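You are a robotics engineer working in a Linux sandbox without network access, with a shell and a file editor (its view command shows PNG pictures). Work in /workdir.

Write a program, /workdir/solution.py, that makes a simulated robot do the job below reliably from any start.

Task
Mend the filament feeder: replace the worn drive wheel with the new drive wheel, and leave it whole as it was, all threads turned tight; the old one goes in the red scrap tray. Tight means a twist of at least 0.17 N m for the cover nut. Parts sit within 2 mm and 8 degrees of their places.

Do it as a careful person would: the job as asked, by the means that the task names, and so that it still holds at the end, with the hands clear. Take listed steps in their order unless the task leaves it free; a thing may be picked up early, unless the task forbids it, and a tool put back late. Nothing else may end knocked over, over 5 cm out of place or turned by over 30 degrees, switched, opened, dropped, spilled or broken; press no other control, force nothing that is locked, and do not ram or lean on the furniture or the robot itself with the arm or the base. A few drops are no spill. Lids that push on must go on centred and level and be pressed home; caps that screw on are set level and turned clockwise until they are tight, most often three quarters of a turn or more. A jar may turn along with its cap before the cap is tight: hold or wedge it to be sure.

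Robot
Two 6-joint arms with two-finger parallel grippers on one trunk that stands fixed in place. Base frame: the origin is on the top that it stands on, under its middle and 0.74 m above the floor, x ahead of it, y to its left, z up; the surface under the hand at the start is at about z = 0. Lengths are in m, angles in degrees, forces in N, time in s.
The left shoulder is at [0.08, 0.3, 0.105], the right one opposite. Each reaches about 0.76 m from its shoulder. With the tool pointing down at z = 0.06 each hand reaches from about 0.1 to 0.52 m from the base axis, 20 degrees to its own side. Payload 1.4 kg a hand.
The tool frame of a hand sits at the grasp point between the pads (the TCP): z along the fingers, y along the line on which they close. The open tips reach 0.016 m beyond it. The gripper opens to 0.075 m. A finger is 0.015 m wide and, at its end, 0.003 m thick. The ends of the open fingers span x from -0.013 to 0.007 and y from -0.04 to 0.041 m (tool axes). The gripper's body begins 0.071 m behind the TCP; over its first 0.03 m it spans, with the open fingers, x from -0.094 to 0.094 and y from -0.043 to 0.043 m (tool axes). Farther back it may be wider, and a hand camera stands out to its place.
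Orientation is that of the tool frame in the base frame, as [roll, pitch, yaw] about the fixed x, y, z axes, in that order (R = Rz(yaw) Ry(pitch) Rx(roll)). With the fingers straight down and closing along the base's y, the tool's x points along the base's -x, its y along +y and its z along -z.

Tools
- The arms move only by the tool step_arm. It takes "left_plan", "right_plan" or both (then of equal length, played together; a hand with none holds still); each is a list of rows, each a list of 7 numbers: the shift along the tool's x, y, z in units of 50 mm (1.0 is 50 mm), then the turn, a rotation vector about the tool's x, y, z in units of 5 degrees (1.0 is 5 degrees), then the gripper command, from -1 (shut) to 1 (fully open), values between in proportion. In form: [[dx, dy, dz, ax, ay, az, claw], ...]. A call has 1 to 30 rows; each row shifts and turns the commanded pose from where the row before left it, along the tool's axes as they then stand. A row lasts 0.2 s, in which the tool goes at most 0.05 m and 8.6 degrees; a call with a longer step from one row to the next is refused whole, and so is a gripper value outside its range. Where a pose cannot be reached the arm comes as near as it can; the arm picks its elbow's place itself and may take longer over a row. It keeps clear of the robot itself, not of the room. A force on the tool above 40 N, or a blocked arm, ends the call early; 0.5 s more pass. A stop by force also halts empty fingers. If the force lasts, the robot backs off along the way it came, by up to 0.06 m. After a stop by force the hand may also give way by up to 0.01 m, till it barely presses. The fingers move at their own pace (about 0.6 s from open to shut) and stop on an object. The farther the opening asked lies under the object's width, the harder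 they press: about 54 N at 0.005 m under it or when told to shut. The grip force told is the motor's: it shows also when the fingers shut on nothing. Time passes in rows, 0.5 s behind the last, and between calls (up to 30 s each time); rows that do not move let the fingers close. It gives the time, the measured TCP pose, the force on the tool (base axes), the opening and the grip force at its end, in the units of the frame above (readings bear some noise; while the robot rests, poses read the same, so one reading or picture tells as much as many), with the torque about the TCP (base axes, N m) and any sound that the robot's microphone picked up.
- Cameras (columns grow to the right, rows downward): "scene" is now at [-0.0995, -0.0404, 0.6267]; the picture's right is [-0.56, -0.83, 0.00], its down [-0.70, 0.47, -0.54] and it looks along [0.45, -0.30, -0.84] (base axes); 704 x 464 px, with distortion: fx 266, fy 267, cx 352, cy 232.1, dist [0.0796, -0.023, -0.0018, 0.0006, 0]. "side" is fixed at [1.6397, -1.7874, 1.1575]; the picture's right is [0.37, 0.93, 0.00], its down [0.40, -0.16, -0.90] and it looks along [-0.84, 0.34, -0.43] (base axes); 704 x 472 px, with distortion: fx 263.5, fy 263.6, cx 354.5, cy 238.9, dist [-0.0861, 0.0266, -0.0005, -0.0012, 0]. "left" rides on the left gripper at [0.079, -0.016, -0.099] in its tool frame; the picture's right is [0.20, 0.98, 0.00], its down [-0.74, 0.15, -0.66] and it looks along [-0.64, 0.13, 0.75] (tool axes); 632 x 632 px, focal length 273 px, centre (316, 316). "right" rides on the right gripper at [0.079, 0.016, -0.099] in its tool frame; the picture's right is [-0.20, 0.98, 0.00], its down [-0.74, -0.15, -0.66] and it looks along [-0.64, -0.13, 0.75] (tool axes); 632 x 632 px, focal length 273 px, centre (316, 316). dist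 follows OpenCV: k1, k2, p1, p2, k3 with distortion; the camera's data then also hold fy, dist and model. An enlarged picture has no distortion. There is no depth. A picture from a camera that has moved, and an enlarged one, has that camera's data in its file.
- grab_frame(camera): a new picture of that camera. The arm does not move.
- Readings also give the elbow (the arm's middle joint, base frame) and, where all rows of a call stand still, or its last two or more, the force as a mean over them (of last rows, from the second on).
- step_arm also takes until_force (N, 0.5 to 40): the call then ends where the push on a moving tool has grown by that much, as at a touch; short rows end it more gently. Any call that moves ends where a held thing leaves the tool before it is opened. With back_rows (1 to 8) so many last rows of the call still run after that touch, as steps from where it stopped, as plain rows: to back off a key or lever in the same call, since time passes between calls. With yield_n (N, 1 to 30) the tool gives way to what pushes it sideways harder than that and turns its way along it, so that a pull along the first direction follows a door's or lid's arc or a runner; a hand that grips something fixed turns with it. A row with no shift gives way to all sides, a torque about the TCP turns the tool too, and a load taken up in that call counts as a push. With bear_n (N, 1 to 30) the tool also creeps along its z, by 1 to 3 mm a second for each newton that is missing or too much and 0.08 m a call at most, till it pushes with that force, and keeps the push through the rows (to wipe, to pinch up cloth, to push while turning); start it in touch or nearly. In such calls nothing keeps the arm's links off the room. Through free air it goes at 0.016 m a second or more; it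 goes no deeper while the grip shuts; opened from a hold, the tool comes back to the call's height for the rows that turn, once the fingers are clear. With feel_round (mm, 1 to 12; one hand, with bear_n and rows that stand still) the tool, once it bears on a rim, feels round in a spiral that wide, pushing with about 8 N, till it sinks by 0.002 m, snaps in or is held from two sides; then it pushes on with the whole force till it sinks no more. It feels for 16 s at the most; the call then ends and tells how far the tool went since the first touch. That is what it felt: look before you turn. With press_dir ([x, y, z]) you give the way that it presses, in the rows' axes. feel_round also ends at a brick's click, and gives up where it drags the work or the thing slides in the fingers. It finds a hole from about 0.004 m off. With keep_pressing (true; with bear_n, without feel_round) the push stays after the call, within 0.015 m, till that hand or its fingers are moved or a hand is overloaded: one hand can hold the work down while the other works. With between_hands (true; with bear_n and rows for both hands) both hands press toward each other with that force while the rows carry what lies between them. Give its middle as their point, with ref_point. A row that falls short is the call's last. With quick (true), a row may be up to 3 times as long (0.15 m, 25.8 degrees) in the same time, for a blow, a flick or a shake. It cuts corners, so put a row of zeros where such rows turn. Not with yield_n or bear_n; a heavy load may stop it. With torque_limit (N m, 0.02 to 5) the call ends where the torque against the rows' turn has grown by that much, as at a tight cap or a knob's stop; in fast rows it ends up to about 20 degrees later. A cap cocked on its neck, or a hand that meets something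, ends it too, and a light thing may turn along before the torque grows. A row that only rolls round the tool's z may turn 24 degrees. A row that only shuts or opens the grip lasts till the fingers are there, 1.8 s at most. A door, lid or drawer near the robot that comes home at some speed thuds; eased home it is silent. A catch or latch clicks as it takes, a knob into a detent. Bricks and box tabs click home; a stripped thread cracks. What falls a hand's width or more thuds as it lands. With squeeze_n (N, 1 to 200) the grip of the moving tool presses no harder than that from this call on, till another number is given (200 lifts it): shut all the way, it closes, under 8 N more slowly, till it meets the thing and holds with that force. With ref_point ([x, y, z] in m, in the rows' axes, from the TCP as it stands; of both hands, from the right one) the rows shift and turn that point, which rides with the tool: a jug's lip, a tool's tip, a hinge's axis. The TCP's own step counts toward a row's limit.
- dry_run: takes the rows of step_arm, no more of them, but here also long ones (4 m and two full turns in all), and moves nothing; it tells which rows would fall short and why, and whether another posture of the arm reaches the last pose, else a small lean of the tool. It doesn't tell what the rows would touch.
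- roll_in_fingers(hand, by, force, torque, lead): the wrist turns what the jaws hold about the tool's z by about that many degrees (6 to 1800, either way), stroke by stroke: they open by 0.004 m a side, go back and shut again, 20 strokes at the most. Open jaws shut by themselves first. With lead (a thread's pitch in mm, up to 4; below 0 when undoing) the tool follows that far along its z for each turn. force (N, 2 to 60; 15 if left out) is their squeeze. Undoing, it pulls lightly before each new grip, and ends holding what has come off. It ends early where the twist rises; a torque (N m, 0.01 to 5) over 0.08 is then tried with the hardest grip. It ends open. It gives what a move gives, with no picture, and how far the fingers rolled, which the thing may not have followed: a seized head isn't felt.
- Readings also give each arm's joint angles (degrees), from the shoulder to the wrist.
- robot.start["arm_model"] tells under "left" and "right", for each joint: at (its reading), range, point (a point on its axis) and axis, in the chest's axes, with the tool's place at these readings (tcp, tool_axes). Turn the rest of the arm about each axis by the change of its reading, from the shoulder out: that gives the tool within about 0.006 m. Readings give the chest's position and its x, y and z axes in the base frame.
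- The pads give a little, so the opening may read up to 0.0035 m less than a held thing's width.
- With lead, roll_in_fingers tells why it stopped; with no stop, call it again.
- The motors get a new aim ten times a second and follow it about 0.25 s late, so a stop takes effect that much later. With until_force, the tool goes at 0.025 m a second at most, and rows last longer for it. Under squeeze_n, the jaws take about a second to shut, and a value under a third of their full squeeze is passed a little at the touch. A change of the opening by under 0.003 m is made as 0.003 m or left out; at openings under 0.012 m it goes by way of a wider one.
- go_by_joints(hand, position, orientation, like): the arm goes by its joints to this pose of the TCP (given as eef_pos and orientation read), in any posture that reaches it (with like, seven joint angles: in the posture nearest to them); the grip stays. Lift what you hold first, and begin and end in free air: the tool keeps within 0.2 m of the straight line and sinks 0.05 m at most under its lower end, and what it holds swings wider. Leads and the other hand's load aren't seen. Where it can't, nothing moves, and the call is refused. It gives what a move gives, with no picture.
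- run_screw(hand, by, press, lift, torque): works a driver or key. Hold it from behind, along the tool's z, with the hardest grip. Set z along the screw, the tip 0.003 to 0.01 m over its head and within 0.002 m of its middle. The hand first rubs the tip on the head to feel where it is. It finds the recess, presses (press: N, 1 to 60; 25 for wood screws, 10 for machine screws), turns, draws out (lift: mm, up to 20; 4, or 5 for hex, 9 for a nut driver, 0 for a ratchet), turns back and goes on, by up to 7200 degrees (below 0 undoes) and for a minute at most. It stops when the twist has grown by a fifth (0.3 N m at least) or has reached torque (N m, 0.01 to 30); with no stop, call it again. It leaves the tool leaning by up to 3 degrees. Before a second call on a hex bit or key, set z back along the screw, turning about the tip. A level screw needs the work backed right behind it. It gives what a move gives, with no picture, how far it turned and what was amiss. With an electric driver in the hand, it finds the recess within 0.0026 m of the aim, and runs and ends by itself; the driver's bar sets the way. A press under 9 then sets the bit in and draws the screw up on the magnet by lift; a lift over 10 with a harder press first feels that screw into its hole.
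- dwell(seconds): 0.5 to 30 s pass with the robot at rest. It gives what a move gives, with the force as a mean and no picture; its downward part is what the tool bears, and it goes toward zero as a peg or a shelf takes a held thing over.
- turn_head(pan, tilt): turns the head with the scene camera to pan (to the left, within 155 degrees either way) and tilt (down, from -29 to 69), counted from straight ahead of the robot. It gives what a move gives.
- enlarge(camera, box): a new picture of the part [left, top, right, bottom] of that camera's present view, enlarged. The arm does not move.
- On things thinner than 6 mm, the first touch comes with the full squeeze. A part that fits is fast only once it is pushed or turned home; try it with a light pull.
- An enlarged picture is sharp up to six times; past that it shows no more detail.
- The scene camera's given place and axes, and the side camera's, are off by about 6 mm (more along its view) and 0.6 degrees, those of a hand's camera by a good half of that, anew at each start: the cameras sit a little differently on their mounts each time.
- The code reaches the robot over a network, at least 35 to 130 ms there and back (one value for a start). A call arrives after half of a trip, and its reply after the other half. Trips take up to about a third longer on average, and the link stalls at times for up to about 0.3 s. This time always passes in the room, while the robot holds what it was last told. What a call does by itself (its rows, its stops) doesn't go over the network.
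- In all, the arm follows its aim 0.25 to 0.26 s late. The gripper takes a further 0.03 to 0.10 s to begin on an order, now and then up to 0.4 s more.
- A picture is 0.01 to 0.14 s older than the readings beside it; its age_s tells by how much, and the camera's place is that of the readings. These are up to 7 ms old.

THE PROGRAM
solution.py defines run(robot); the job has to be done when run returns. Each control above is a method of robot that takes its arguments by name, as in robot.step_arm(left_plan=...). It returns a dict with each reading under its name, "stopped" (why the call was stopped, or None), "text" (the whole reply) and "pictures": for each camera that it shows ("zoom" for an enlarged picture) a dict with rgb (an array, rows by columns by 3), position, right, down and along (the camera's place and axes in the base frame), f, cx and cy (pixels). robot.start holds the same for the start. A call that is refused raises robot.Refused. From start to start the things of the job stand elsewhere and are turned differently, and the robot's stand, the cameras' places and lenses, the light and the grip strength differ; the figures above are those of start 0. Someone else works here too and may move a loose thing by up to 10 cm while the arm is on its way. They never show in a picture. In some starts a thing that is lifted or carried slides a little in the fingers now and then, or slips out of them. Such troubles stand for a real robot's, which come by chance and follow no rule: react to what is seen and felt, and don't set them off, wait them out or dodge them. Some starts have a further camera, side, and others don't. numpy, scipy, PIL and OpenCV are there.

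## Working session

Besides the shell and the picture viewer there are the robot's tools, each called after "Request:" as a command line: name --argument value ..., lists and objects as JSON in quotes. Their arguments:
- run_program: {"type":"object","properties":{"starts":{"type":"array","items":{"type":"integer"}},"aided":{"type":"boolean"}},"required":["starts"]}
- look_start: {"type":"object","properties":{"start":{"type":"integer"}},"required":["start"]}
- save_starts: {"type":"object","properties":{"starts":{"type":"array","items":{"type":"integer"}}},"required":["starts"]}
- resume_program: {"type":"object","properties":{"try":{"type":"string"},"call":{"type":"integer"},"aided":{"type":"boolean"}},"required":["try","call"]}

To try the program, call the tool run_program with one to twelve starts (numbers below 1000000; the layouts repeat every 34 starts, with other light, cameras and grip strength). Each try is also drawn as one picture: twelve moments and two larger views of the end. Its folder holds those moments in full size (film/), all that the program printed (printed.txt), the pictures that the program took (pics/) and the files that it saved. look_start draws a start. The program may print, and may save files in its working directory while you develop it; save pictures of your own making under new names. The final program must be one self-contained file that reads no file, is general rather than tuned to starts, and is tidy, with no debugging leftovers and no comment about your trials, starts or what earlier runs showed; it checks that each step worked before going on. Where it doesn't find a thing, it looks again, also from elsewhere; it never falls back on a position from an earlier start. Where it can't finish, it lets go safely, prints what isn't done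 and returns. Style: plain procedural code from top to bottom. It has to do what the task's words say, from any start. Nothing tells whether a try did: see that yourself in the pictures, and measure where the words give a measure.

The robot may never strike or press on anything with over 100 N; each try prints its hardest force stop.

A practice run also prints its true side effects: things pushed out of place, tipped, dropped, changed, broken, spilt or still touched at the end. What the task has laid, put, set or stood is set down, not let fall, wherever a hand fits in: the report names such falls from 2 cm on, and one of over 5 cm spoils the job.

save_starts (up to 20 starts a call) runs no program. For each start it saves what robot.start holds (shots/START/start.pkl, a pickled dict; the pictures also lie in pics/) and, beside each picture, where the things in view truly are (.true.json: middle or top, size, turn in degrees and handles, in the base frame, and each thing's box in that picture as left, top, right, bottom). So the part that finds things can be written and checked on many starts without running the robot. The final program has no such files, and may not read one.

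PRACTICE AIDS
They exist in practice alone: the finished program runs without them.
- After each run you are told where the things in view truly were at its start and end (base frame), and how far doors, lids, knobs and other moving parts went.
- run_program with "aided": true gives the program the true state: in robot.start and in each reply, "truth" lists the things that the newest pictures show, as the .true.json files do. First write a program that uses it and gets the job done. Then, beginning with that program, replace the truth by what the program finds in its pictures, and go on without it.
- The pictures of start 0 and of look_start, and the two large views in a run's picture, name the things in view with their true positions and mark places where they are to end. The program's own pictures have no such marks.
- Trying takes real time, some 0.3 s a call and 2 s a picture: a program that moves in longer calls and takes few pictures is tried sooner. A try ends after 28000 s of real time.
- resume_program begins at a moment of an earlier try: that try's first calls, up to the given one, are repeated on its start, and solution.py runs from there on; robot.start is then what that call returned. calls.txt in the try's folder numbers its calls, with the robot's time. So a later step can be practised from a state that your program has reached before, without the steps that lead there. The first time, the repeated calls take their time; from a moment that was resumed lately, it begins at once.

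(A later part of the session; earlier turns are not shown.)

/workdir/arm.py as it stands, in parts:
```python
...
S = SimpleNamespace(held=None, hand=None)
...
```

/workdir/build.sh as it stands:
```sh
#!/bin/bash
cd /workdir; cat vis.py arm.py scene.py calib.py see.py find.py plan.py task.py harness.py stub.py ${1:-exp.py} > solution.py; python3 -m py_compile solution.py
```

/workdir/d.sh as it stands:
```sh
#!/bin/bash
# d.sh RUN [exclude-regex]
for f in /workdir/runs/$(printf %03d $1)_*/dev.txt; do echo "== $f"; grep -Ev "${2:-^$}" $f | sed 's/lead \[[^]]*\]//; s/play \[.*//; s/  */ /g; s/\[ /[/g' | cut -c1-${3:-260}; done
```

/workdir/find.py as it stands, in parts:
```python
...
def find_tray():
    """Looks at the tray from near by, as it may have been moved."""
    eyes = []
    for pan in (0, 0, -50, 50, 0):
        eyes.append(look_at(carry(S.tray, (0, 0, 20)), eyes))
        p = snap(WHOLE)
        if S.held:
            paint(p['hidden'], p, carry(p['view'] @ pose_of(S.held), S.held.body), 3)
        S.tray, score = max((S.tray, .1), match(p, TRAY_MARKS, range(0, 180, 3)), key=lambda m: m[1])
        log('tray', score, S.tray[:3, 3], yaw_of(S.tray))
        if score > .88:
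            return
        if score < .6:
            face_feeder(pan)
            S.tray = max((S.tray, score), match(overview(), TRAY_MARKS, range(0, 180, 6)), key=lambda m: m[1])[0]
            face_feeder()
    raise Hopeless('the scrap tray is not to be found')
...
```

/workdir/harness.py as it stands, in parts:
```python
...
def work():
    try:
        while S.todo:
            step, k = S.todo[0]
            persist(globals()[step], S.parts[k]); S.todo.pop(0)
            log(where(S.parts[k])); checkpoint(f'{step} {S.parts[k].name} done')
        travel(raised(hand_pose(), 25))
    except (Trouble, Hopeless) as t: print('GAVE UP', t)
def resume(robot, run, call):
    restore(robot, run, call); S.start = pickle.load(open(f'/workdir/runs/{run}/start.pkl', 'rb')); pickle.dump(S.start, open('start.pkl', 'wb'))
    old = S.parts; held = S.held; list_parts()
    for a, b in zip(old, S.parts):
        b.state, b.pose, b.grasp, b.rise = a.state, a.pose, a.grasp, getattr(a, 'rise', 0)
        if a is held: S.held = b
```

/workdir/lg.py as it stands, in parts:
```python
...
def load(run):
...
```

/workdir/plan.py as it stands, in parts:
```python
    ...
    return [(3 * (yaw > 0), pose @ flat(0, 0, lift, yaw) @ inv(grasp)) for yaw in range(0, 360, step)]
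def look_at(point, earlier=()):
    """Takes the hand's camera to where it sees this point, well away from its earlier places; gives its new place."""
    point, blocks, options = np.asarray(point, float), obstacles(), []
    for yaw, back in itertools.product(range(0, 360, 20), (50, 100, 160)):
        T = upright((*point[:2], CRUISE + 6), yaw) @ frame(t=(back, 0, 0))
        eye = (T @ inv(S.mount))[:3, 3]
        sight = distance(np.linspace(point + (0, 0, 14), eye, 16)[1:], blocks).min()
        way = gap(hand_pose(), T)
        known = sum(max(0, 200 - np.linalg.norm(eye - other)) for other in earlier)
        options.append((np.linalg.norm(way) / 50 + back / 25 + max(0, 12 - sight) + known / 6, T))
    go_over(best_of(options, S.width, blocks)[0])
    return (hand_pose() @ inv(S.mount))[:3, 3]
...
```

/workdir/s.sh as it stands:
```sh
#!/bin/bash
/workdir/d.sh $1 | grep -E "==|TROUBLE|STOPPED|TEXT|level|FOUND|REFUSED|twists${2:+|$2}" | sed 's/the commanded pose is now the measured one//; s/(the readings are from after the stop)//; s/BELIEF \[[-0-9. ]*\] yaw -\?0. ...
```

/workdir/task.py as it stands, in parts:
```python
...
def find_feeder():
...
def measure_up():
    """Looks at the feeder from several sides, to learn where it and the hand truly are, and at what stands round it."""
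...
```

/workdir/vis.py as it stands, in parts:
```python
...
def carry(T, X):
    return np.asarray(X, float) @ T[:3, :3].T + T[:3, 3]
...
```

```bash
cd /workdir && cat harness.py exp0.py exp.py dw.py lg.py shot.py mont.py
```

```text
import pickle, os, time as _time
np.set_printoptions(suppress=True, linewidth=220, precision=2)
DEV = SimpleNamespace(n=0, log=[], impatient=True)
def log(*a):
    with open('dev.txt', 'a') as f:
        print(f'[{DEV.n}]', *[round(float(x), 2) if isinstance(x, (float, np.floating)) else x for x in a], file=f)
def _state():
    return {k: v for k, v in vars(S).items() if k not in ('robot', 'start', 'reply')}
class Spy:
    def __init__(s, robot): s.r = robot; s.start = robot.start; s.Refused = robot.Refused
    def __getattr__(s, name):
        def f(**kw):
            with open('states.pks', 'ab') as fh: pickle.dump((DEV.n, _state()), fh)
            DEV.n += 1
            try: r = getattr(s.r, name)(**kw)
            except s.r.Refused as e:
                log('REFUSED', name, e); raise
            d = {k: v for k, v in r.items() if k != 'pictures'}
            d.update(n=DEV.n, name=name, kw=kw)
            for c, p in (r.get('pictures') or {}).items():
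                d['cam'] = {k: v for k, v in p.items() if k != 'rgb'}; d['file'] = f'c{DEV.n:03d}.png'; cv2.imwrite(d['file'], p['rgb'][..., ::-1], [cv2.IMWRITE_PNG_COMPRESSION, 1])
                d['S'] = {k: v for k, v in _state().items() if k not in ('views', 'finger_views', 'free')}
            with open('log.pks', 'ab') as fh: pickle.dump(d, fh)
            if r.get('stopped'): log('STOPPED', name, r['stopped'])
            extra = [l for l in r.get('text', '').split('\n') if not l.startswith(('time:', 'stops so far', 'stopped in', 'left_', 'right_', 'chest', 'head pan', 'left joints allow', 'right joints allow')) and 'it has an f' not in l and l]
            if extra and name not in ('enlarge', 'grab_frame'): log('TEXT', name, extra)
            return r
        return f
def checkpoint(tag):
    with open('states.pks', 'ab') as fh: pickle.dump((DEV.n, _state()), fh)
    log('CHECKPOINT', tag)
def restore(robot, path, call=None):
    if call is None:
        DEV.n, d = pickle.load(open(path, 'rb'))
    else:
        with open(f'/workdir/runs/{path}/states.pks', 'rb') as fh:
            while True:
                DEV.n, d = pickle.load(fh)
                if DEV.n == call: break
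    vars(S).update(d); S.robot = Spy(robot)
    if S.hand + '_eef_pos' in robot.start: note(robot.start)
def truth(*names):
    F = S.trueF
    out = []
    for t in S.robot.grab_frame(camera=S.hand).get('truth', []):
        if 'centre' in t and any(n in t['name'] for n in names):
            out.append((t['name'], carry(inv(F), np.array(t['centre']) * 1e3).round(1).tolist(), round(wrap(t['yaw'] - yaw_of(F))), t['tilt']))
    log('TRUTH', out)
def rel():
    T = inv(S.feeder) @ hand_pose()
    return f"tip {carry(T,[0,0,10])} lean {np.degrees(T[:2,2])} yaw {yaw_of(T):.1f} w {S.width:.1f} F {S.force} M {S.torque} lead {S.lead} j6 {S.q[5]:.0f}"
def at(x, y, z, yaw):
    return S.feeder @ upright((x, y, z), yaw)
def fyaw(): return yaw_of(inv(S.feeder) @ hand_pose())
def inhand(name):
    for t in S.robot.grab_frame(camera=S.hand).get('truth', []):
        if 'centre' in t and name in t['name']:
            c = carry(inv(hand_pose()) @ S.feeder @ inv(S.trueF), np.array(t['centre']) * 1e3)
            if np.linalg.norm(c) < 150: log('INHAND', t['name'], c, round(wrap(t['yaw'] - yaw_of(hand_pose()))), t['tilt'], 'w', S.width, 'grip', S.reply[S.hand + '_gripper_force'], 't', S.reply['time'])
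NAMES = {'new wheel': 'new drive', 'worn wheel': 'worn drive', 'cover': 'feeder cover', 'bearing': 'bearing', 'cover nut': 'cover nut', 'feed knob': 'knob'}
def true_poses(part, camera=None):
    out = []
    for t in S.robot.r.grab_frame(camera=camera or S.hand).get('truth', []):
        if 'centre' in t and NAMES[part.name] in t['name']: out.append((np.array(t['centre']) * 1e3, t['yaw'], t['tilt']))
    DEV.n += 1
    return out
def true_frame():
    return S.trueF if abs(wrap(yaw_of(S.trueF) - yaw_of(S.feeder))) < 90 else S.trueF @ flat(0, 0, 0, 180)
def where(part):
    if S.trueF is None: return ''
    F = true_frame(); B = inv(S.feeder) @ pose_of(part); b = carry(B, part.middle)
    c = [(carry(inv(F), c), wrap(y - yaw_of(S.trueF)), t) for c, y, t in true_poses(part)]
    if not c: return f'BELIEF {b} TRUE unseen'
    c = min(c, key=lambda c: np.linalg.norm(c[0] - b))
    return f'BELIEF {b} yaw {yaw_of(B):.1f} tilt {tilt_of(B):.1f} TRUE {c[0]} yaw {c[1]:.0f} tilt {c[2]}'
def dev_start(robot):
    S.robot = Spy(robot)
    t = [t for t in robot.start.get('truth', []) if t['name'] == 'feeder cover']
    S.trueF = flat(t[0]['centre'][0] * 1e3, t[0]['centre'][1] * 1e3, 0, t[0]['yaw']) if t else None
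def work():
    try:
        while S.todo:
            step, k = S.todo[0]
            persist(globals()[step], S.parts[k]); S.todo.pop(0)
            log(where(S.parts[k])); checkpoint(f'{step} {S.parts[k].name} done')
        travel(raised(hand_pose(), 25))
    except (Trouble, Hopeless) as t: print('GAVE UP', t)
def resume(robot, run, call):
    restore(robot, run, call); S.start = pickle.load(open(f'/workdir/runs/{run}/start.pkl', 'rb')); pickle.dump(S.start, open('start.pkl', 'wb'))
    old = S.parts; held = S.held; list_parts()
    for a, b in zip(old, S.parts):
        b.state, b.pose, b.grasp, b.rise = a.state, a.pose, a.grasp, getattr(a, 'rise', 0)
        if a is held: S.held = b
def run(robot):
    dev_start(robot); S.start = S.reply = robot.start
    S.shoulders = {h: np.array(robot.start['arm_model'][h]['point'][0]) * (1000, 1000, 0) + (0, 0, 105) for h in ('left', 'right')}
    S.tint, S.scene_shift, S.taken, S.tray, S.leaflet = {}, np.eye(4), [], None, None
    pickle.dump(robot.start, open('start.pkl', 'wb'))
    list_parts()
    find_feeder()
    measure_up()
    S.todo = [('remove', k) for k in range(6)] + [('refit', k) for k in (6, 4, 3, 1, 2, 0)]
    checkpoint('measured')
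    work()
def run(robot):
    restore(robot, '023_start3', 509); S.start = pickle.load(open('/workdir/shots/3/start.pkl', 'rb'))
    part = S.nuts[0]
    def show(tag): log(tag, S.torque[2], 'lead6', S.lead[5], 'yaw', fyaw(), S.reply[S.hand + '_gripper_force'], where(part).split('TRUE')[1])
    for k in range(2):
        point, by = regrip_nut(part, .5, 1, 6)
        y = yaw_of(hand_pose())
        for j in range(1, 8):
            travel(upright(point, y - 30 * j)); show('light')
    checkpoint('snug')
    point, by = regrip_nut(part, 0, 1, 200)
    y = yaw_of(hand_pose())
    for j in range(1, 25):
        travel(upright(point, y - (j if j < 12 else 12 + 3 * (j - 12)))); show('hard')
import os
os.chdir('/workdir')
exec('\n'.join(open(f+'.py').read() for f in ('vis','arm','scene','calib','see','find','plan','task')))
from lg import load
from mont import mont
def log(*a): print(*a)
_L={}
def pic(run,n):
    if run not in _L: _L[run]=load(run)
    e=[e for e in _L[run] if e['n']<=n and 'file' in e][-1]
    vars(S).update(e['S'])
    p=dict(e['cam']); p['rgb']=cv2.imread(e['dir']+'/'+e['file'])[...,::-1].copy(); soften(p); p['e']=e
    p['q'], p['view'], p['width'] = S.q, S.mount @ inv(hand_pose()), S.width
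    p['hidden'] = np.zeros(p['rgb'].shape[:2], np.uint8)
    for X in fingers(S.width): paint(p['hidden'], p, carry(S.mount, X), p['f'] / 110)
    cam=e['kw']['camera']
    if cam=='scene': p['view']=inv(S.scene_shift@camera_pose(p)); p['hidden'][:]=0
    if cam in getattr(S,'tint',{}): p['soft']*=S.tint[cam]
    if hasattr(S,'parts'):
        old = S.parts; held = S.held; list_parts()
        for a, b in zip(old, S.parts):
            b.state, b.pose, b.grasp = a.state, a.pose, a.grasp
            if a is held: S.held = b
    return p
np.set_printoptions(suppress=True,linewidth=200,precision=2)
def drawfit(p,part,pose,hidden=None,half=None):
    hidden=p['hidden'] if hidden is None else hidden
    T,info=fit(p,p['view']@pose,part.model,hidden,part.middle,[.01]*6,(3,))
    im=p['rgb'][...,::-1].copy(); cs,_=cv2.findContours(hidden,cv2.RETR_LIST,cv2.CHAIN_APPROX_NONE);cv2.drawContours(im,cs,-1,(255,0,255),1)
    for P,n,c,b in visible(p,T,part.model,hidden):
        for u,g in zip(pixels(p,P).round().astype(int),info['good'][info['body']==b]): cv2.circle(im,tuple(int(v) for v in u),2,(0,255,0) if g else (255,255,0),-1)
    uv=pixels(p,carry(T,part.body)); c=(uv.min(0)+uv.max(0))/2; half=half or np.ptp(uv,axis=0).max()*.75
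    return cv2.getRectSubPix(im,(int(2*half),int(2*half)),tuple(map(float,c)))
def ring(r,z,at=(0,0),n=40):
    a=np.arange(n)*2*np.pi/n
    return np.c_[at[0]+r*np.cos(a),at[1]+r*np.sin(a),np.full(n,z)]
def crop(p,T,centre,half,pts,k=5):
    c=pixels(p,carry(T,centre)); x0,y0=(c-half).round().astype(int)
    im=cv2.warpAffine(p['rgb'][...,::-1].copy(),np.array([[k,0,-x0*k+(k-1)/2],[0,k,-y0*k+(k-1)/2]],float),(2*half*k,2*half*k),flags=cv2.INTER_CUBIC)
    for X in pts:
        for u in (pixels(p,carry(T,X))-(x0,y0))*k+(k-1)/2: cv2.circle(im,tuple(int(round(v)) for v in u),1,(0,255,0),-1)
    return im
def sheet(ims,cols,w,out='v/a.png'):
    ims=[cv2.resize(i,(w,w*i.shape[0]//i.shape[1]),interpolation=cv2.INTER_AREA) for i in ims]
    h=max(i.shape[0] for i in ims); ims=[np.pad(i,((0,h-i.shape[0]),(0,0),(0,0))) for i in ims]
    ims+= [np.zeros_like(ims[0])]*(-len(ims)%cols)
    cv2.imwrite(out,np.vstack([np.hstack(ims[i:i+cols]) for i in range(0,len(ims),cols)]))
import pickle, sys, numpy as np
np.set_printoptions(suppress=True, linewidth=220, precision=2)
def load(run):
    import glob
    d = glob.glob(f'/workdir/runs/{int(run):03d}_*')[0] if str(run).isdigit() else '/workdir/runs/%03d_start%d' % tuple(map(int, str(run).split('.')))
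    out=[]
    with open(d+'/log.pks','rb') as f:
        while True:
            try: e=pickle.load(f); e['dir']=d; out.append(e)
            except EOFError: break
    return out
if __name__=='__main__':
    L=load(sys.argv[1]); a=int(sys.argv[2]) if len(sys.argv)>2 else 0; b=int(sys.argv[3]) if len(sys.argv)>3 else 10**9
    for e in L:
        if a<=e['n']<=b:
            kw=dict(e['kw']); h='left' if 'left_plan' in kw or kw.get('hand')=='left' or kw.get('camera')=='left' else 'right'
            pl=kw.pop(h+'_plan',None)
            s=''
            if pl is not None:
                pl=np.array(pl); s=f"rows {len(pl)} d {pl[:,:3].sum(0)*50} r {pl[:,3:6].sum(0)*5} g {(pl[-1,6]+1)*37.5:.0f}"
            if h+'_eef_pos' in e:
                print(e['n'],e['name'],kw,s,'| t',e['time'],'p',np.array(e[h+'_eef_pos'])*1e3,'q',np.array(e[h+'_joint angles'])[[0,1,3,4,5,6]],'w',round(e[h+'_grip_width']*1e3,1),'F',e[h+'_contact_force'],'M',e[h+'_wrist_torque'],e.get('stopped') or '')
            else: print(e['n'],e['name'],kw)
exec(open('dw.py').read())
import pickle, json
def shot(n):
    s=pickle.load(open(f'shots/{n}/start.pkl','rb')); p=dict(s['pictures']['scene'])
    K=np.array([[p['f'],0,p['cx']-.5],[0,p['fy'],p['cy']-.5],[0,0,1]]); N=K.copy(); N[1,1]=p['f']
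    p['rgb']=cv2.undistort(p['rgb'],K,p['dist'],None,N); soften(p); p['hidden']=np.zeros(p['rgb'].shape[:2],np.uint8); p['view']=inv(camera_pose(p))
    tr=json.load(open(f'shots/{n}/pics/000_scene.true.json'))
    tr=tr if isinstance(tr,list) else tr['things']
    return s,p,{t['name']:flat(t['centre'][0]*1e3,t['centre'][1]*1e3,0,t['yaw']) for t in tr if 'centre' in t}
import sys,cv2,numpy as np
def mont(files,out,cols=3,w=None):
    ims=[cv2.imread(f) if isinstance(f,str) else f for f in files]
    if w: ims=[cv2.resize(i,(w,int(i.shape[0]*w/i.shape[1])),interpolation=cv2.INTER_AREA if w<i.shape[1] else cv2.INTER_CUBIC) for i in ims]
    H=max(i.shape[0] for i in ims);W=max(i.shape[1] for i in ims)
    rows=(len(ims)+cols-1)//cols
    M=np.zeros((rows*H,cols*W,3),np.uint8)
    for k,i in enumerate(ims):
        M[k//cols*H:k//cols*H+i.shape[0],k%cols*W:k%cols*W+i.shape[1]]=i
    cv2.imwrite(out,M)
if __name__=='__main__':
    mont(sys.argv[4:],sys.argv[1],int(sys.argv[2]),int(sys.argv[3]))
```

```bash
cd /workdir && grep -E "tray" runs/026_start*/dev.txt | cut -c1-220; python3 mont.py v/a.png 3 420 runs/026_start0/c024.png runs/026_start0/c026.png runs/026_start0/c299.png runs/026_start0/c301.png runs/026_start4/c024.png runs/026_start4/c026.png
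```

```text
runs/026_start0/dev.txt:[22] tray 0.76 [ 528. -352.    0.] 6.0 leaflet 0.96 [ 513.64 -114.72   -0.23] -45.0
runs/026_start0/dev.txt:[24] tray 0.84 [ 520. -364.    0.] 102.0
runs/026_start0/dev.txt:[26] tray 0.83 [ 524. -368.    0.] 99.0
runs/026_start0/dev.txt:[28] tray 0.89 [ 516. -368.    0.] 108.0
runs/026_start0/dev.txt:[299] tray 0.66 [ 528. -368.    0.] 102.0
runs/026_start0/dev.txt:[301] tray 0.62 [ 532. -356.    0.] 168.0
runs/026_start0/dev.txt:[303] tray 0.63 [ 540. -364.    0.] 60.0
runs/026_start0/dev.txt:[305] tray 0.63 [ 520. -356.    0.] 177.0
runs/026_start0/dev.txt:[307] tray 0.65 [ 528. -364.    0.] 54.0
runs/026_start4/dev.txt:[22] tray 0.84 [ 496. -316.    0.] 138.0 leaflet 0.93 [500.96 -20.13  -0.23] -25.0
runs/026_start4/dev.txt:[24] tray 0.86 [ 496. -320.    0.] 144.0
runs/026_start4/dev.txt:[26] tray 0.82 [ 520. -316.    0.] 51.0
runs/026_start4/dev.txt:[29] tray 0.81 [ 500. -320.    0.] 132.0
runs/026_start4/dev.txt:[31] tray 0.83 [ 496. -320.    0.] 147.0
runs/026_start4/dev.txt:[33] tray 0.81 [ 496. -320.    0.] 147.0
```

View /workdir/v/a.png

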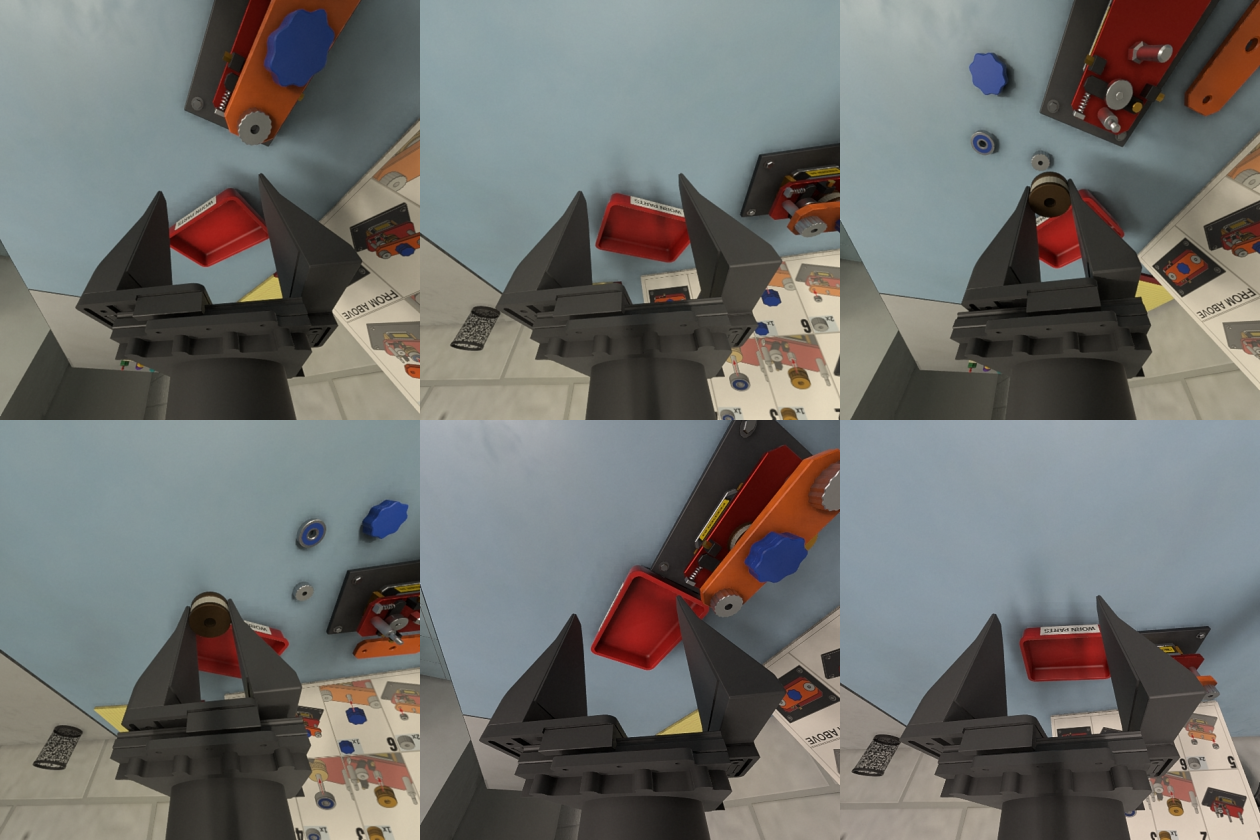

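```bash
cd /workdir && python3 - <<'E'
import re
s=open('plan.py').read()
s=s.replace('''def look_at(point, earlier=()):''','''def look_at(point, earlier=(), backs=(20, 60, 110, 160)):''').replace("range(0, 360, 20), (50, 100, 160)):","range(0, 360, 20), backs):")
open('plan.py','w').write(s)
s=open('find.py').read()
s=s.replace("look_at(carry(S.tray, (0, 0, 20)), eyes))","look_at(carry(S.tray, (0, 0, 20)), eyes, (-15, 15)))")
s=s.replace("if score > .88:\n            return\n        if score < .6:","if score > .8:\n            return\n        if score < .6:")
open('find.py','w').write(s)
s=open('exp0.py').read()
s=s.replace('''    find_feeder()
    measure_up()
''','''    try:
        find_feeder()
        measure_up()
    except (Trouble, Hopeless) as t:
        return print('GAVE UP', t)
''')
open('exp0.py','w').write(s)
E
grep -E "CHECKPOINT" runs/026_start0/dev.txt; cat > exp.py <<'E'
def run(robot):
    resume(robot, '026_start0', CALL)
    work()
E
```

```text
[37] CHECKPOINT measured
[58] CHECKPOINT remove feed knob done
[152] CHECKPOINT remove cover nut done
[234] CHECKPOINT trouble
[243] CHECKPOINT remove cover nut done
[260] CHECKPOINT remove cover done
[275] CHECKPOINT remove bearing done
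```

```bash
cd /workdir && sed -i 's/CALL/275/' exp.py && ./build.sh exp.py
```

```text
(no output)
```

Request:
resume_program --try "026_start0" --call 275 --aided true

```text
start 0: the program ran to its end; ended at 1439 s after 442 calls; force stops 0; side effects: none; picture: runs/027_start0/film.png
truly, at the start (base frame, m): new drive wheel middle [0.256, -0.086, 0.009], turned -29.0 degrees; feeder cover middle [0.322, -0.212, 0.074], turned -52.0 degrees; cover nut middle [0.294, -0.175, 0.085], turned -52.0 degrees; cover nut middle [0.35, -0.248, 0.085], turned -52.0 degrees; feed knob middle [0.322, -0.212, 0.089], turned -52.0 degrees; red scrap tray top [0.51, -0.366, 0.003], turned -79.0 degrees; masking tape middle [0.301, 0.429, 0.013], turned -52.0 degrees; red scrap tray middle [0.51, -0.366, 0.015], turned -79.0 degrees; leaflet middle [0.59, -0.065, 0.133], turned -46.0 degrees
truly, at the end (base frame, m): new drive wheel middle [0.322, -0.212, 0.051], turned -106.0 degrees; feeder cover middle [0.322, -0.212, 0.074], turned -53.0 degrees; cover nut middle [0.294, -0.175, 0.085], turned 19.0 degrees; cover nut middle [0.35, -0.248, 0.085], turned -37.0 degrees; feed knob middle [0.322, -0.212, 0.089], turned -53.0 degrees; worn drive wheel middle [0.509, -0.367, 0.013], turned -3.0 degrees; red scrap tray top [0.509, -0.366, 0.003], turned -79.0 degrees; masking tape middle [0.301, 0.429, 0.013], turned -52.0 degrees; red scrap tray middle [0.509, -0.366, 0.015], turned -79.0 degrees; leaflet middle [0.59, -0.065, 0.133], turned -46.0 degrees
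```

```bash
cd /workdir && ./s.sh 27 "tray|pushed|wheel|done"
```

```text
== 027_start0/dev.txt
[281] closed worn wheel tip [2.02 -0.62 57.63] lean [-11.93 0.21] yaw 0.0 w 29.3 F [-0.3 0.4 0.9] M [0.06 0.01 -0.01] j6 68
[283] see worn wheel 0.91 127 [0.94 -0.05 0.25 0.18 -0. 0. ]
[284] see worn wheel 0.9 126 [0.35 -0.08 0.43 -0.08 -1.85 -0. ]
[285] spot worn wheel 18.93 [12. 108. 0.]
[292] see worn wheel 0.96 237 [0.35 0.65 0.12 -0.41 0.24 0. ]
[292] see worn wheel 0.74 197 [0.32 0.66 0.08 -0.4 0.28 0.51]
[294] see worn wheel 0.97 247 [-0.02 -0.1 -0.45 -0.07 -0.13 0. ]
[294] see worn wheel 0.75 203 [-0.03 -0.1 -0.48 -0.07 -0.09 -1.52]
[299] closed worn wheel tip [14.52 109.6 7.75] lean [-0.05 0.14] yaw 10.5 w 29.3 F [-0.2 -0.2 0.1] M [0.03 -0.03 0.02] j6 42
[301] see worn wheel 0.95 134 [0.34 -0.04 -0.19 0.14 0.01 -0. ]
[303] tray 0.92 [520. -368. 0.] 96.0
[304] see worn wheel 0.9 127 [-0. 0.02 0.14 -0.14 -1.87 -0. ]
[313] CHECKPOINT remove worn wheel done
[316] see new wheel 0.97 243 [0.86 2.92 0.53 -0.02 0.02 0. ]
[316] see new wheel 0.76 204 [2. 2.32 0.47 -0.02 0.02 0.19]
[323] closed new wheel tip [142.05 -24.03 8.7 ] lean [0.32 0.16] yaw 92.5 w 29.3 F [-0.5 -0.5 3.8] M [0.02 0.04 0.04] j6 4
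[325] see new wheel 0.95 135 [0.58 0.56 0.16 0.14 -0.2 0. ]
[325] CHECKPOINT new wheel held
[327] see new wheel 0.99 140 [-0.07 -0.03 0.07 -0.13 0.16 -0. ]
[334] aimed new wheel tip [1.63 -0.05 101.99] lean [0.12 -0.38] yaw -0.2 w 29.3 F [1.5 1.2 -0.7] M [0. 0.01 0.02] j6 63 BELIEF [0.24 -0.12 104.24] TRUE unseen
[338] pushed 51.32 tip [1.82 -0.43 58.06] lean [0.02 -0.38] yaw -0.0 w 29.3 F [-0.2 -1.2 2.4] M [0. -0.04 0. ] j6 62 BELIEF [0.44 -0.5 60.32] TRUE unseen
[342] see new wheel 0.93 141 [0.14 -0.04 0.22 -0.02 -0.16 0. ]
[342] see new wheel 0.91 159 [0.23 -0.06 -2.59 -0.04 -0.18 0. ]
[342] see new wheel 0.4 70 [0.24 -0.06 -1.31 0.74 3.78 -0. ]
[342] see new wheel 0.34 62 [0.96 -0.18 -1.73 0.15 0.16 0. ]
[342] see new wheel 0.29 53 [1.28 -0.29 -2.32 -0.31 -0. -0. ]
[342] see new wheel 0.37 64 [-0.38 0.09 1.42 -0.39 -0.15 -0. ]
[342] see new wheel 0.37 70 [0.2 -0.04 -0.35 -0.07 -0.01 0. ]
[342] see new wheel 0.34 69 [0.58 -0.14 -0.94 -0.09 -0.1 0. ]
[342] see new wheel 0.31 65 [1.32 -0.06 -2.56 0.08 0.04 0. ]
[342] see new wheel 0.14 31 [0.82 -0.29 -2.14 -0. 0.22 0. ]
[342] see new wheel 0 0 None
[342] see new wheel 0.17 42 [-0.17 0.56 0.6 -0.28 0.02 -0. ]
[342] see new wheel 0.15 36 [0.05 -0.1 0.47 -0.02 0.58 0. ]
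[342] see new wheel 0.2 49 [-0.13 0.48 0.45 -0.35 -0.37 0. ]
[342] see new wheel 0.17 42 [0.4 0.47 -0.54 -0.21 0.46 0. ]
[342] see new wheel 0.17 44 [0.83 0.02 -2.35 0.09 0.68 -0. ]
[342] see new wheel 0.17 44 [-0.52 -0.36 1.6 0.19 -0.22 0. ]
[342] see new wheel 0.92 141 [0.14 -0.04 0.01 -0.02 -0.17 0. ]
[343] level new wheel 0.92 42.24 BELIEF [0. 0. 51.] TRUE unseen
[344] CHECKPOINT refit new wheel done
[383] pushed 75.6 tip [0.31 -0.51 81.91] lean [-1.5 -1.35] yaw -0.1 w 26.6 F [0.6 -1.7 14.4] M [-0.03 0.02 -0.01] j6 63 BELIEF [0.64 -0.71 80.1 ] TRUE unseen
[385] pushed 70.24 tip [-0.02 -0.61 76.56] lean [-1.6 -1.55] yaw -0.1 w 26.6 F [-0.4 -2.4 14.4] M [-0.03 0. 0. ] j6 63 BELIEF [0.31 -0.82 74.74] TRUE unseen
[387] pushed 63.84 tip [0.08 -0.5 70.16] lean [-1.6 -1.55] yaw -0.2 w 26.6 F [-1.4 -1.9 14. ] M [-0.02 0. -0.01] j6 63 BELIEF [0.41 -0.7 68.34] TRUE unseen
[389] pushed 59.95 tip [-0.1 -0.41 66.27] lean [-1.6 -1.65] yaw -0.2 w 26.6 F [-1.4 -2.5 15.1] M [-0.04 -0.02 0. ] j6 63 BELIEF [0.22 -0.62 64.45] TRUE unseen
[395] level bearing 0.96 60.78 BELIEF [0. 0. 64.5] TRUE unseen
[396] CHECKPOINT refit bearing done
[418] pushed 68.82 tip [0.28 -0.03 75.75] lean [-0.35 -0.36] yaw -0.0 w 43.3 F [0.3 0.5 3.1] M [0.05 0.07 0.01] j6 62 BELIEF [0.03 -0.22 73.32] TRUE unseen
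[424] level cover 1.0 69.57 BELIEF [0. 0. 74.5] TRUE unseen
[425] CHECKPOINT refit cover done
[538] twists [0. 0.34 0.39] BELIEF [-45.36 -0.88 85.2 ] TRUE unseen
[543] level cover nut 0.93 78.53 BELIEF [-46. 0. 85.] TRUE unseen
[544] CHECKPOINT refit cover nut done
[663] twists [0. 0.36 0.45] BELIEF [45.88 -0.6 85.07] yaw -3.0 tilt 0.7 TRUE [46.39 -0.72 85. ] yaw 71 tilt 180
[668] level cover nut 0.81 79.03  TRUE [46.39 -0.72 85. ] yaw 71 tilt 180
[669] CHECKPOINT refit cover nut done
[699] pushed 82.26 tip [-0.66 0.37 88.96] lean [0.02 -0.1 ] yaw 69.6 w 30.8 F [2. 1.1 6.1] M [0.06 -0.01 0.02] j6 0 BELIEF [-0.74 0.04 90.26] yaw -0.0 tilt 0.3 TRUE [-0. 0. 90.] yaw -1 tilt 0
[701] pushed 81.92 tip [-0.63 0.38 88.62] lean [-0.08 -0.38] yaw 69.6 w 30.8 F [2.1 0.7 12.4] M [0.05 0. 0.01] j6 0 BELIEF [-0.7 0.06 89.92] yaw -0.0 tilt 0.6 TRUE [-0. 0. 90.] yaw -1 tilt 0
[702] TEXT step_arm ['heard: snap']
[703] pushed 81.06 tip [-0.8 -0.41 87.75] lean [-0.29 -0.94] yaw 69.6 w 30.8 F [3. 1.2 14.6] M [-0.02 0.15 -0.04] j6 0 BELIEF [-0.87 -0.72 89.06] yaw -0.0 tilt 1.2 TRUE [-0. 0. 89.] yaw -1 tilt 1
[705] pushed 80.82 tip [-0.74 -0.53 87.52] lean [-0.39 -1.23] yaw 69.6 w 30.8 F [2.9 1.5 19.7] M [-0.11 0.14 0.03] j6 0 BELIEF [-0.81 -0.84 88.82] yaw -0.0 tilt 1.5 TRUE [-0. 0. 89.] yaw -1 tilt 0
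[707] pushed 80.76 tip [-0.93 -0.67 87.45] lean [-0.6 -1.79] yaw 69.6 w 30.8 F [1.4 0.3 22.4] M [-0.16 0.04 0.12] j6 0 BELIEF [-0.99 -0.96 88.76] yaw -0.0 tilt 2.1 TRUE [-0. 0. 89.] yaw -1 tilt 0
[709] pushed 79.22 tip [-0.73 0.71 85.91] lean [-0.7 -2.07] yaw 69.6 w 30.8 F [1.2 0.9 25. ] M [-0.07 0.08 0.1 ] j6 0 BELIEF [-0.79 0.43 87.22] yaw -0.0 tilt 2.4 TRUE [-0. 0. 89.] yaw -1 tilt 0
[715] level feed knob 0.81 81.72  TRUE [-0. 0. 89.] yaw -1 tilt 0
[716] CHECKPOINT refit feed knob done
```

View /workdir/runs/027_start0/film.png

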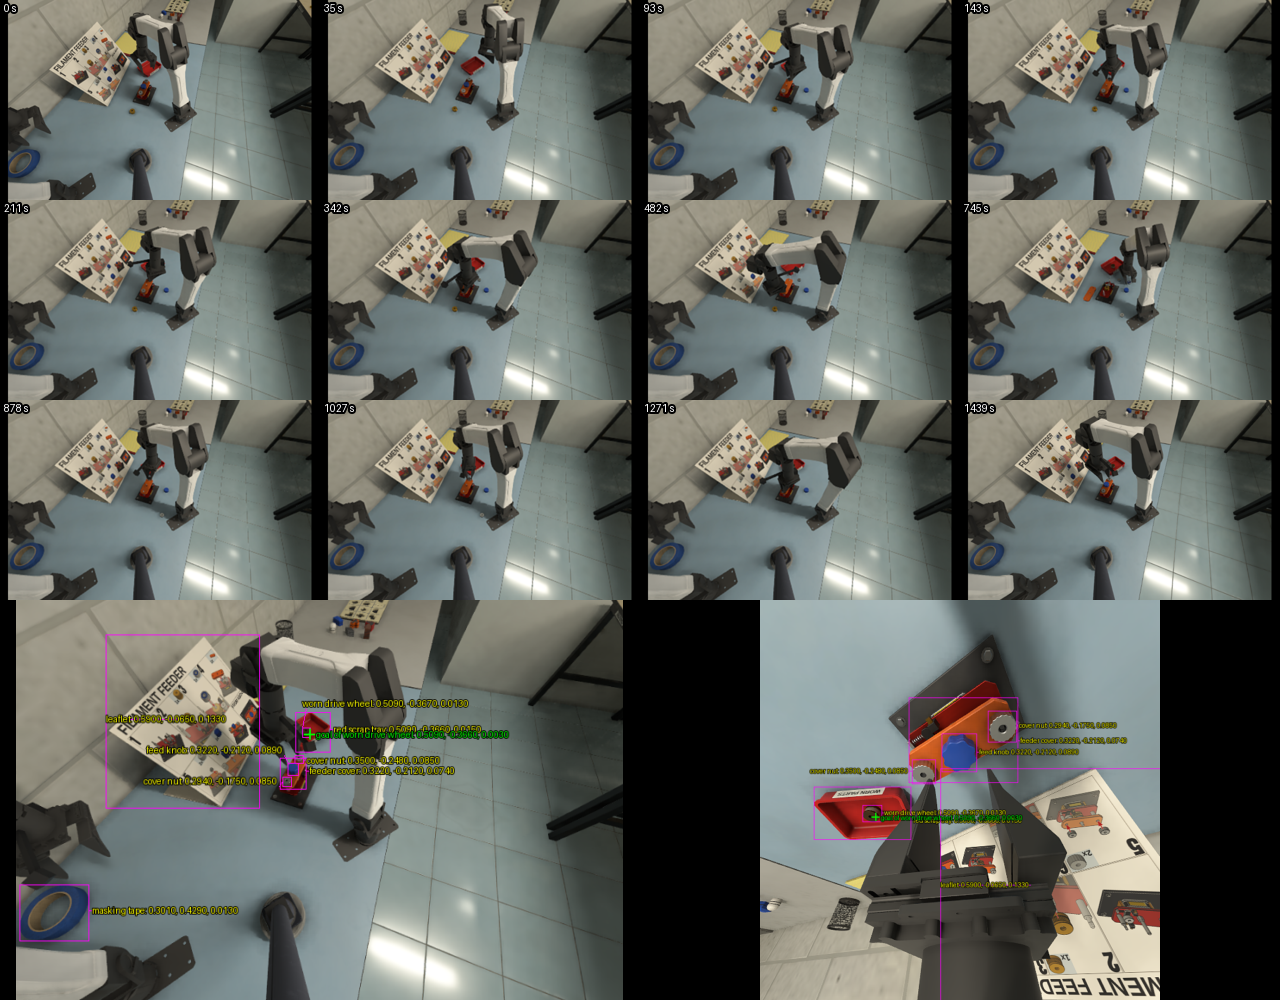

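```bash
cd /workdir && python3 - <<'E'
from lg import load
L=load('27.0')
e=[e for e in L if e['n']==702][0]
print({k:v for k,v in e.items() if not k.startswith(('left','right','chest')) and k not in('kw','truth')})
E
cat runs/027_start0/printed.txt | head
```

```text
{'stopped': None, 'text': "time: 1424.3\nleft_eef_pos: [0.306, 0.2942, 0.1244]\nleft_orientation: [-179.4, -0.5, -179.7]\nleft_contact_force: [-0.4, -0.5, 0.0]\nleft_wrist_torque: [-0.02, 0.01, 0.02]\nleft_grip_width: 0.0749\nleft_gripper_force: 0.1\nleft_joint angles: [0.8, 4.3, 0.0, 100.3, 75.8, 89.4, 1.0]\nleft_elbow: [0.0999, 0.2989, 0.3679]\nright_eef_pos: [0.3223, -0.214, 0.0971]\nright_orientation: [179.4, -2.0, -162.5]\nright_contact_force: [3.0, 1.2, 14.6]\nright_wrist_torque: [-0.02, 0.15, -0.04]\nright_grip_width: 0.0308\nright_gripper_force: 52.8\nright_joint angles: [17.7, 12.6, 0.0, 97.3, 72.1, 89.4, 0.3]\nright_elbow: [0.1339, -0.276, 0.3632]\nright joints allow a turn about the tool's z of: [120.0, -120.0]\nchest position: [0.0, 0.0001, 0.105]\nchest axes: [[1.0, 0.0, 0.0001], [0.0, 1.0, -0.0001], [-0.0001, 0.0001, 1.0]]\nhead pan, tilt: [-31.8, 58.1]\nheard: snap", 'time': 1424.3, 'head pan, tilt': [-31.8, 58.1], 'heard': 'snap', 'n': 702, 'name': 'step_arm', 'dir': '/workdir/runs/027_start0'}
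```

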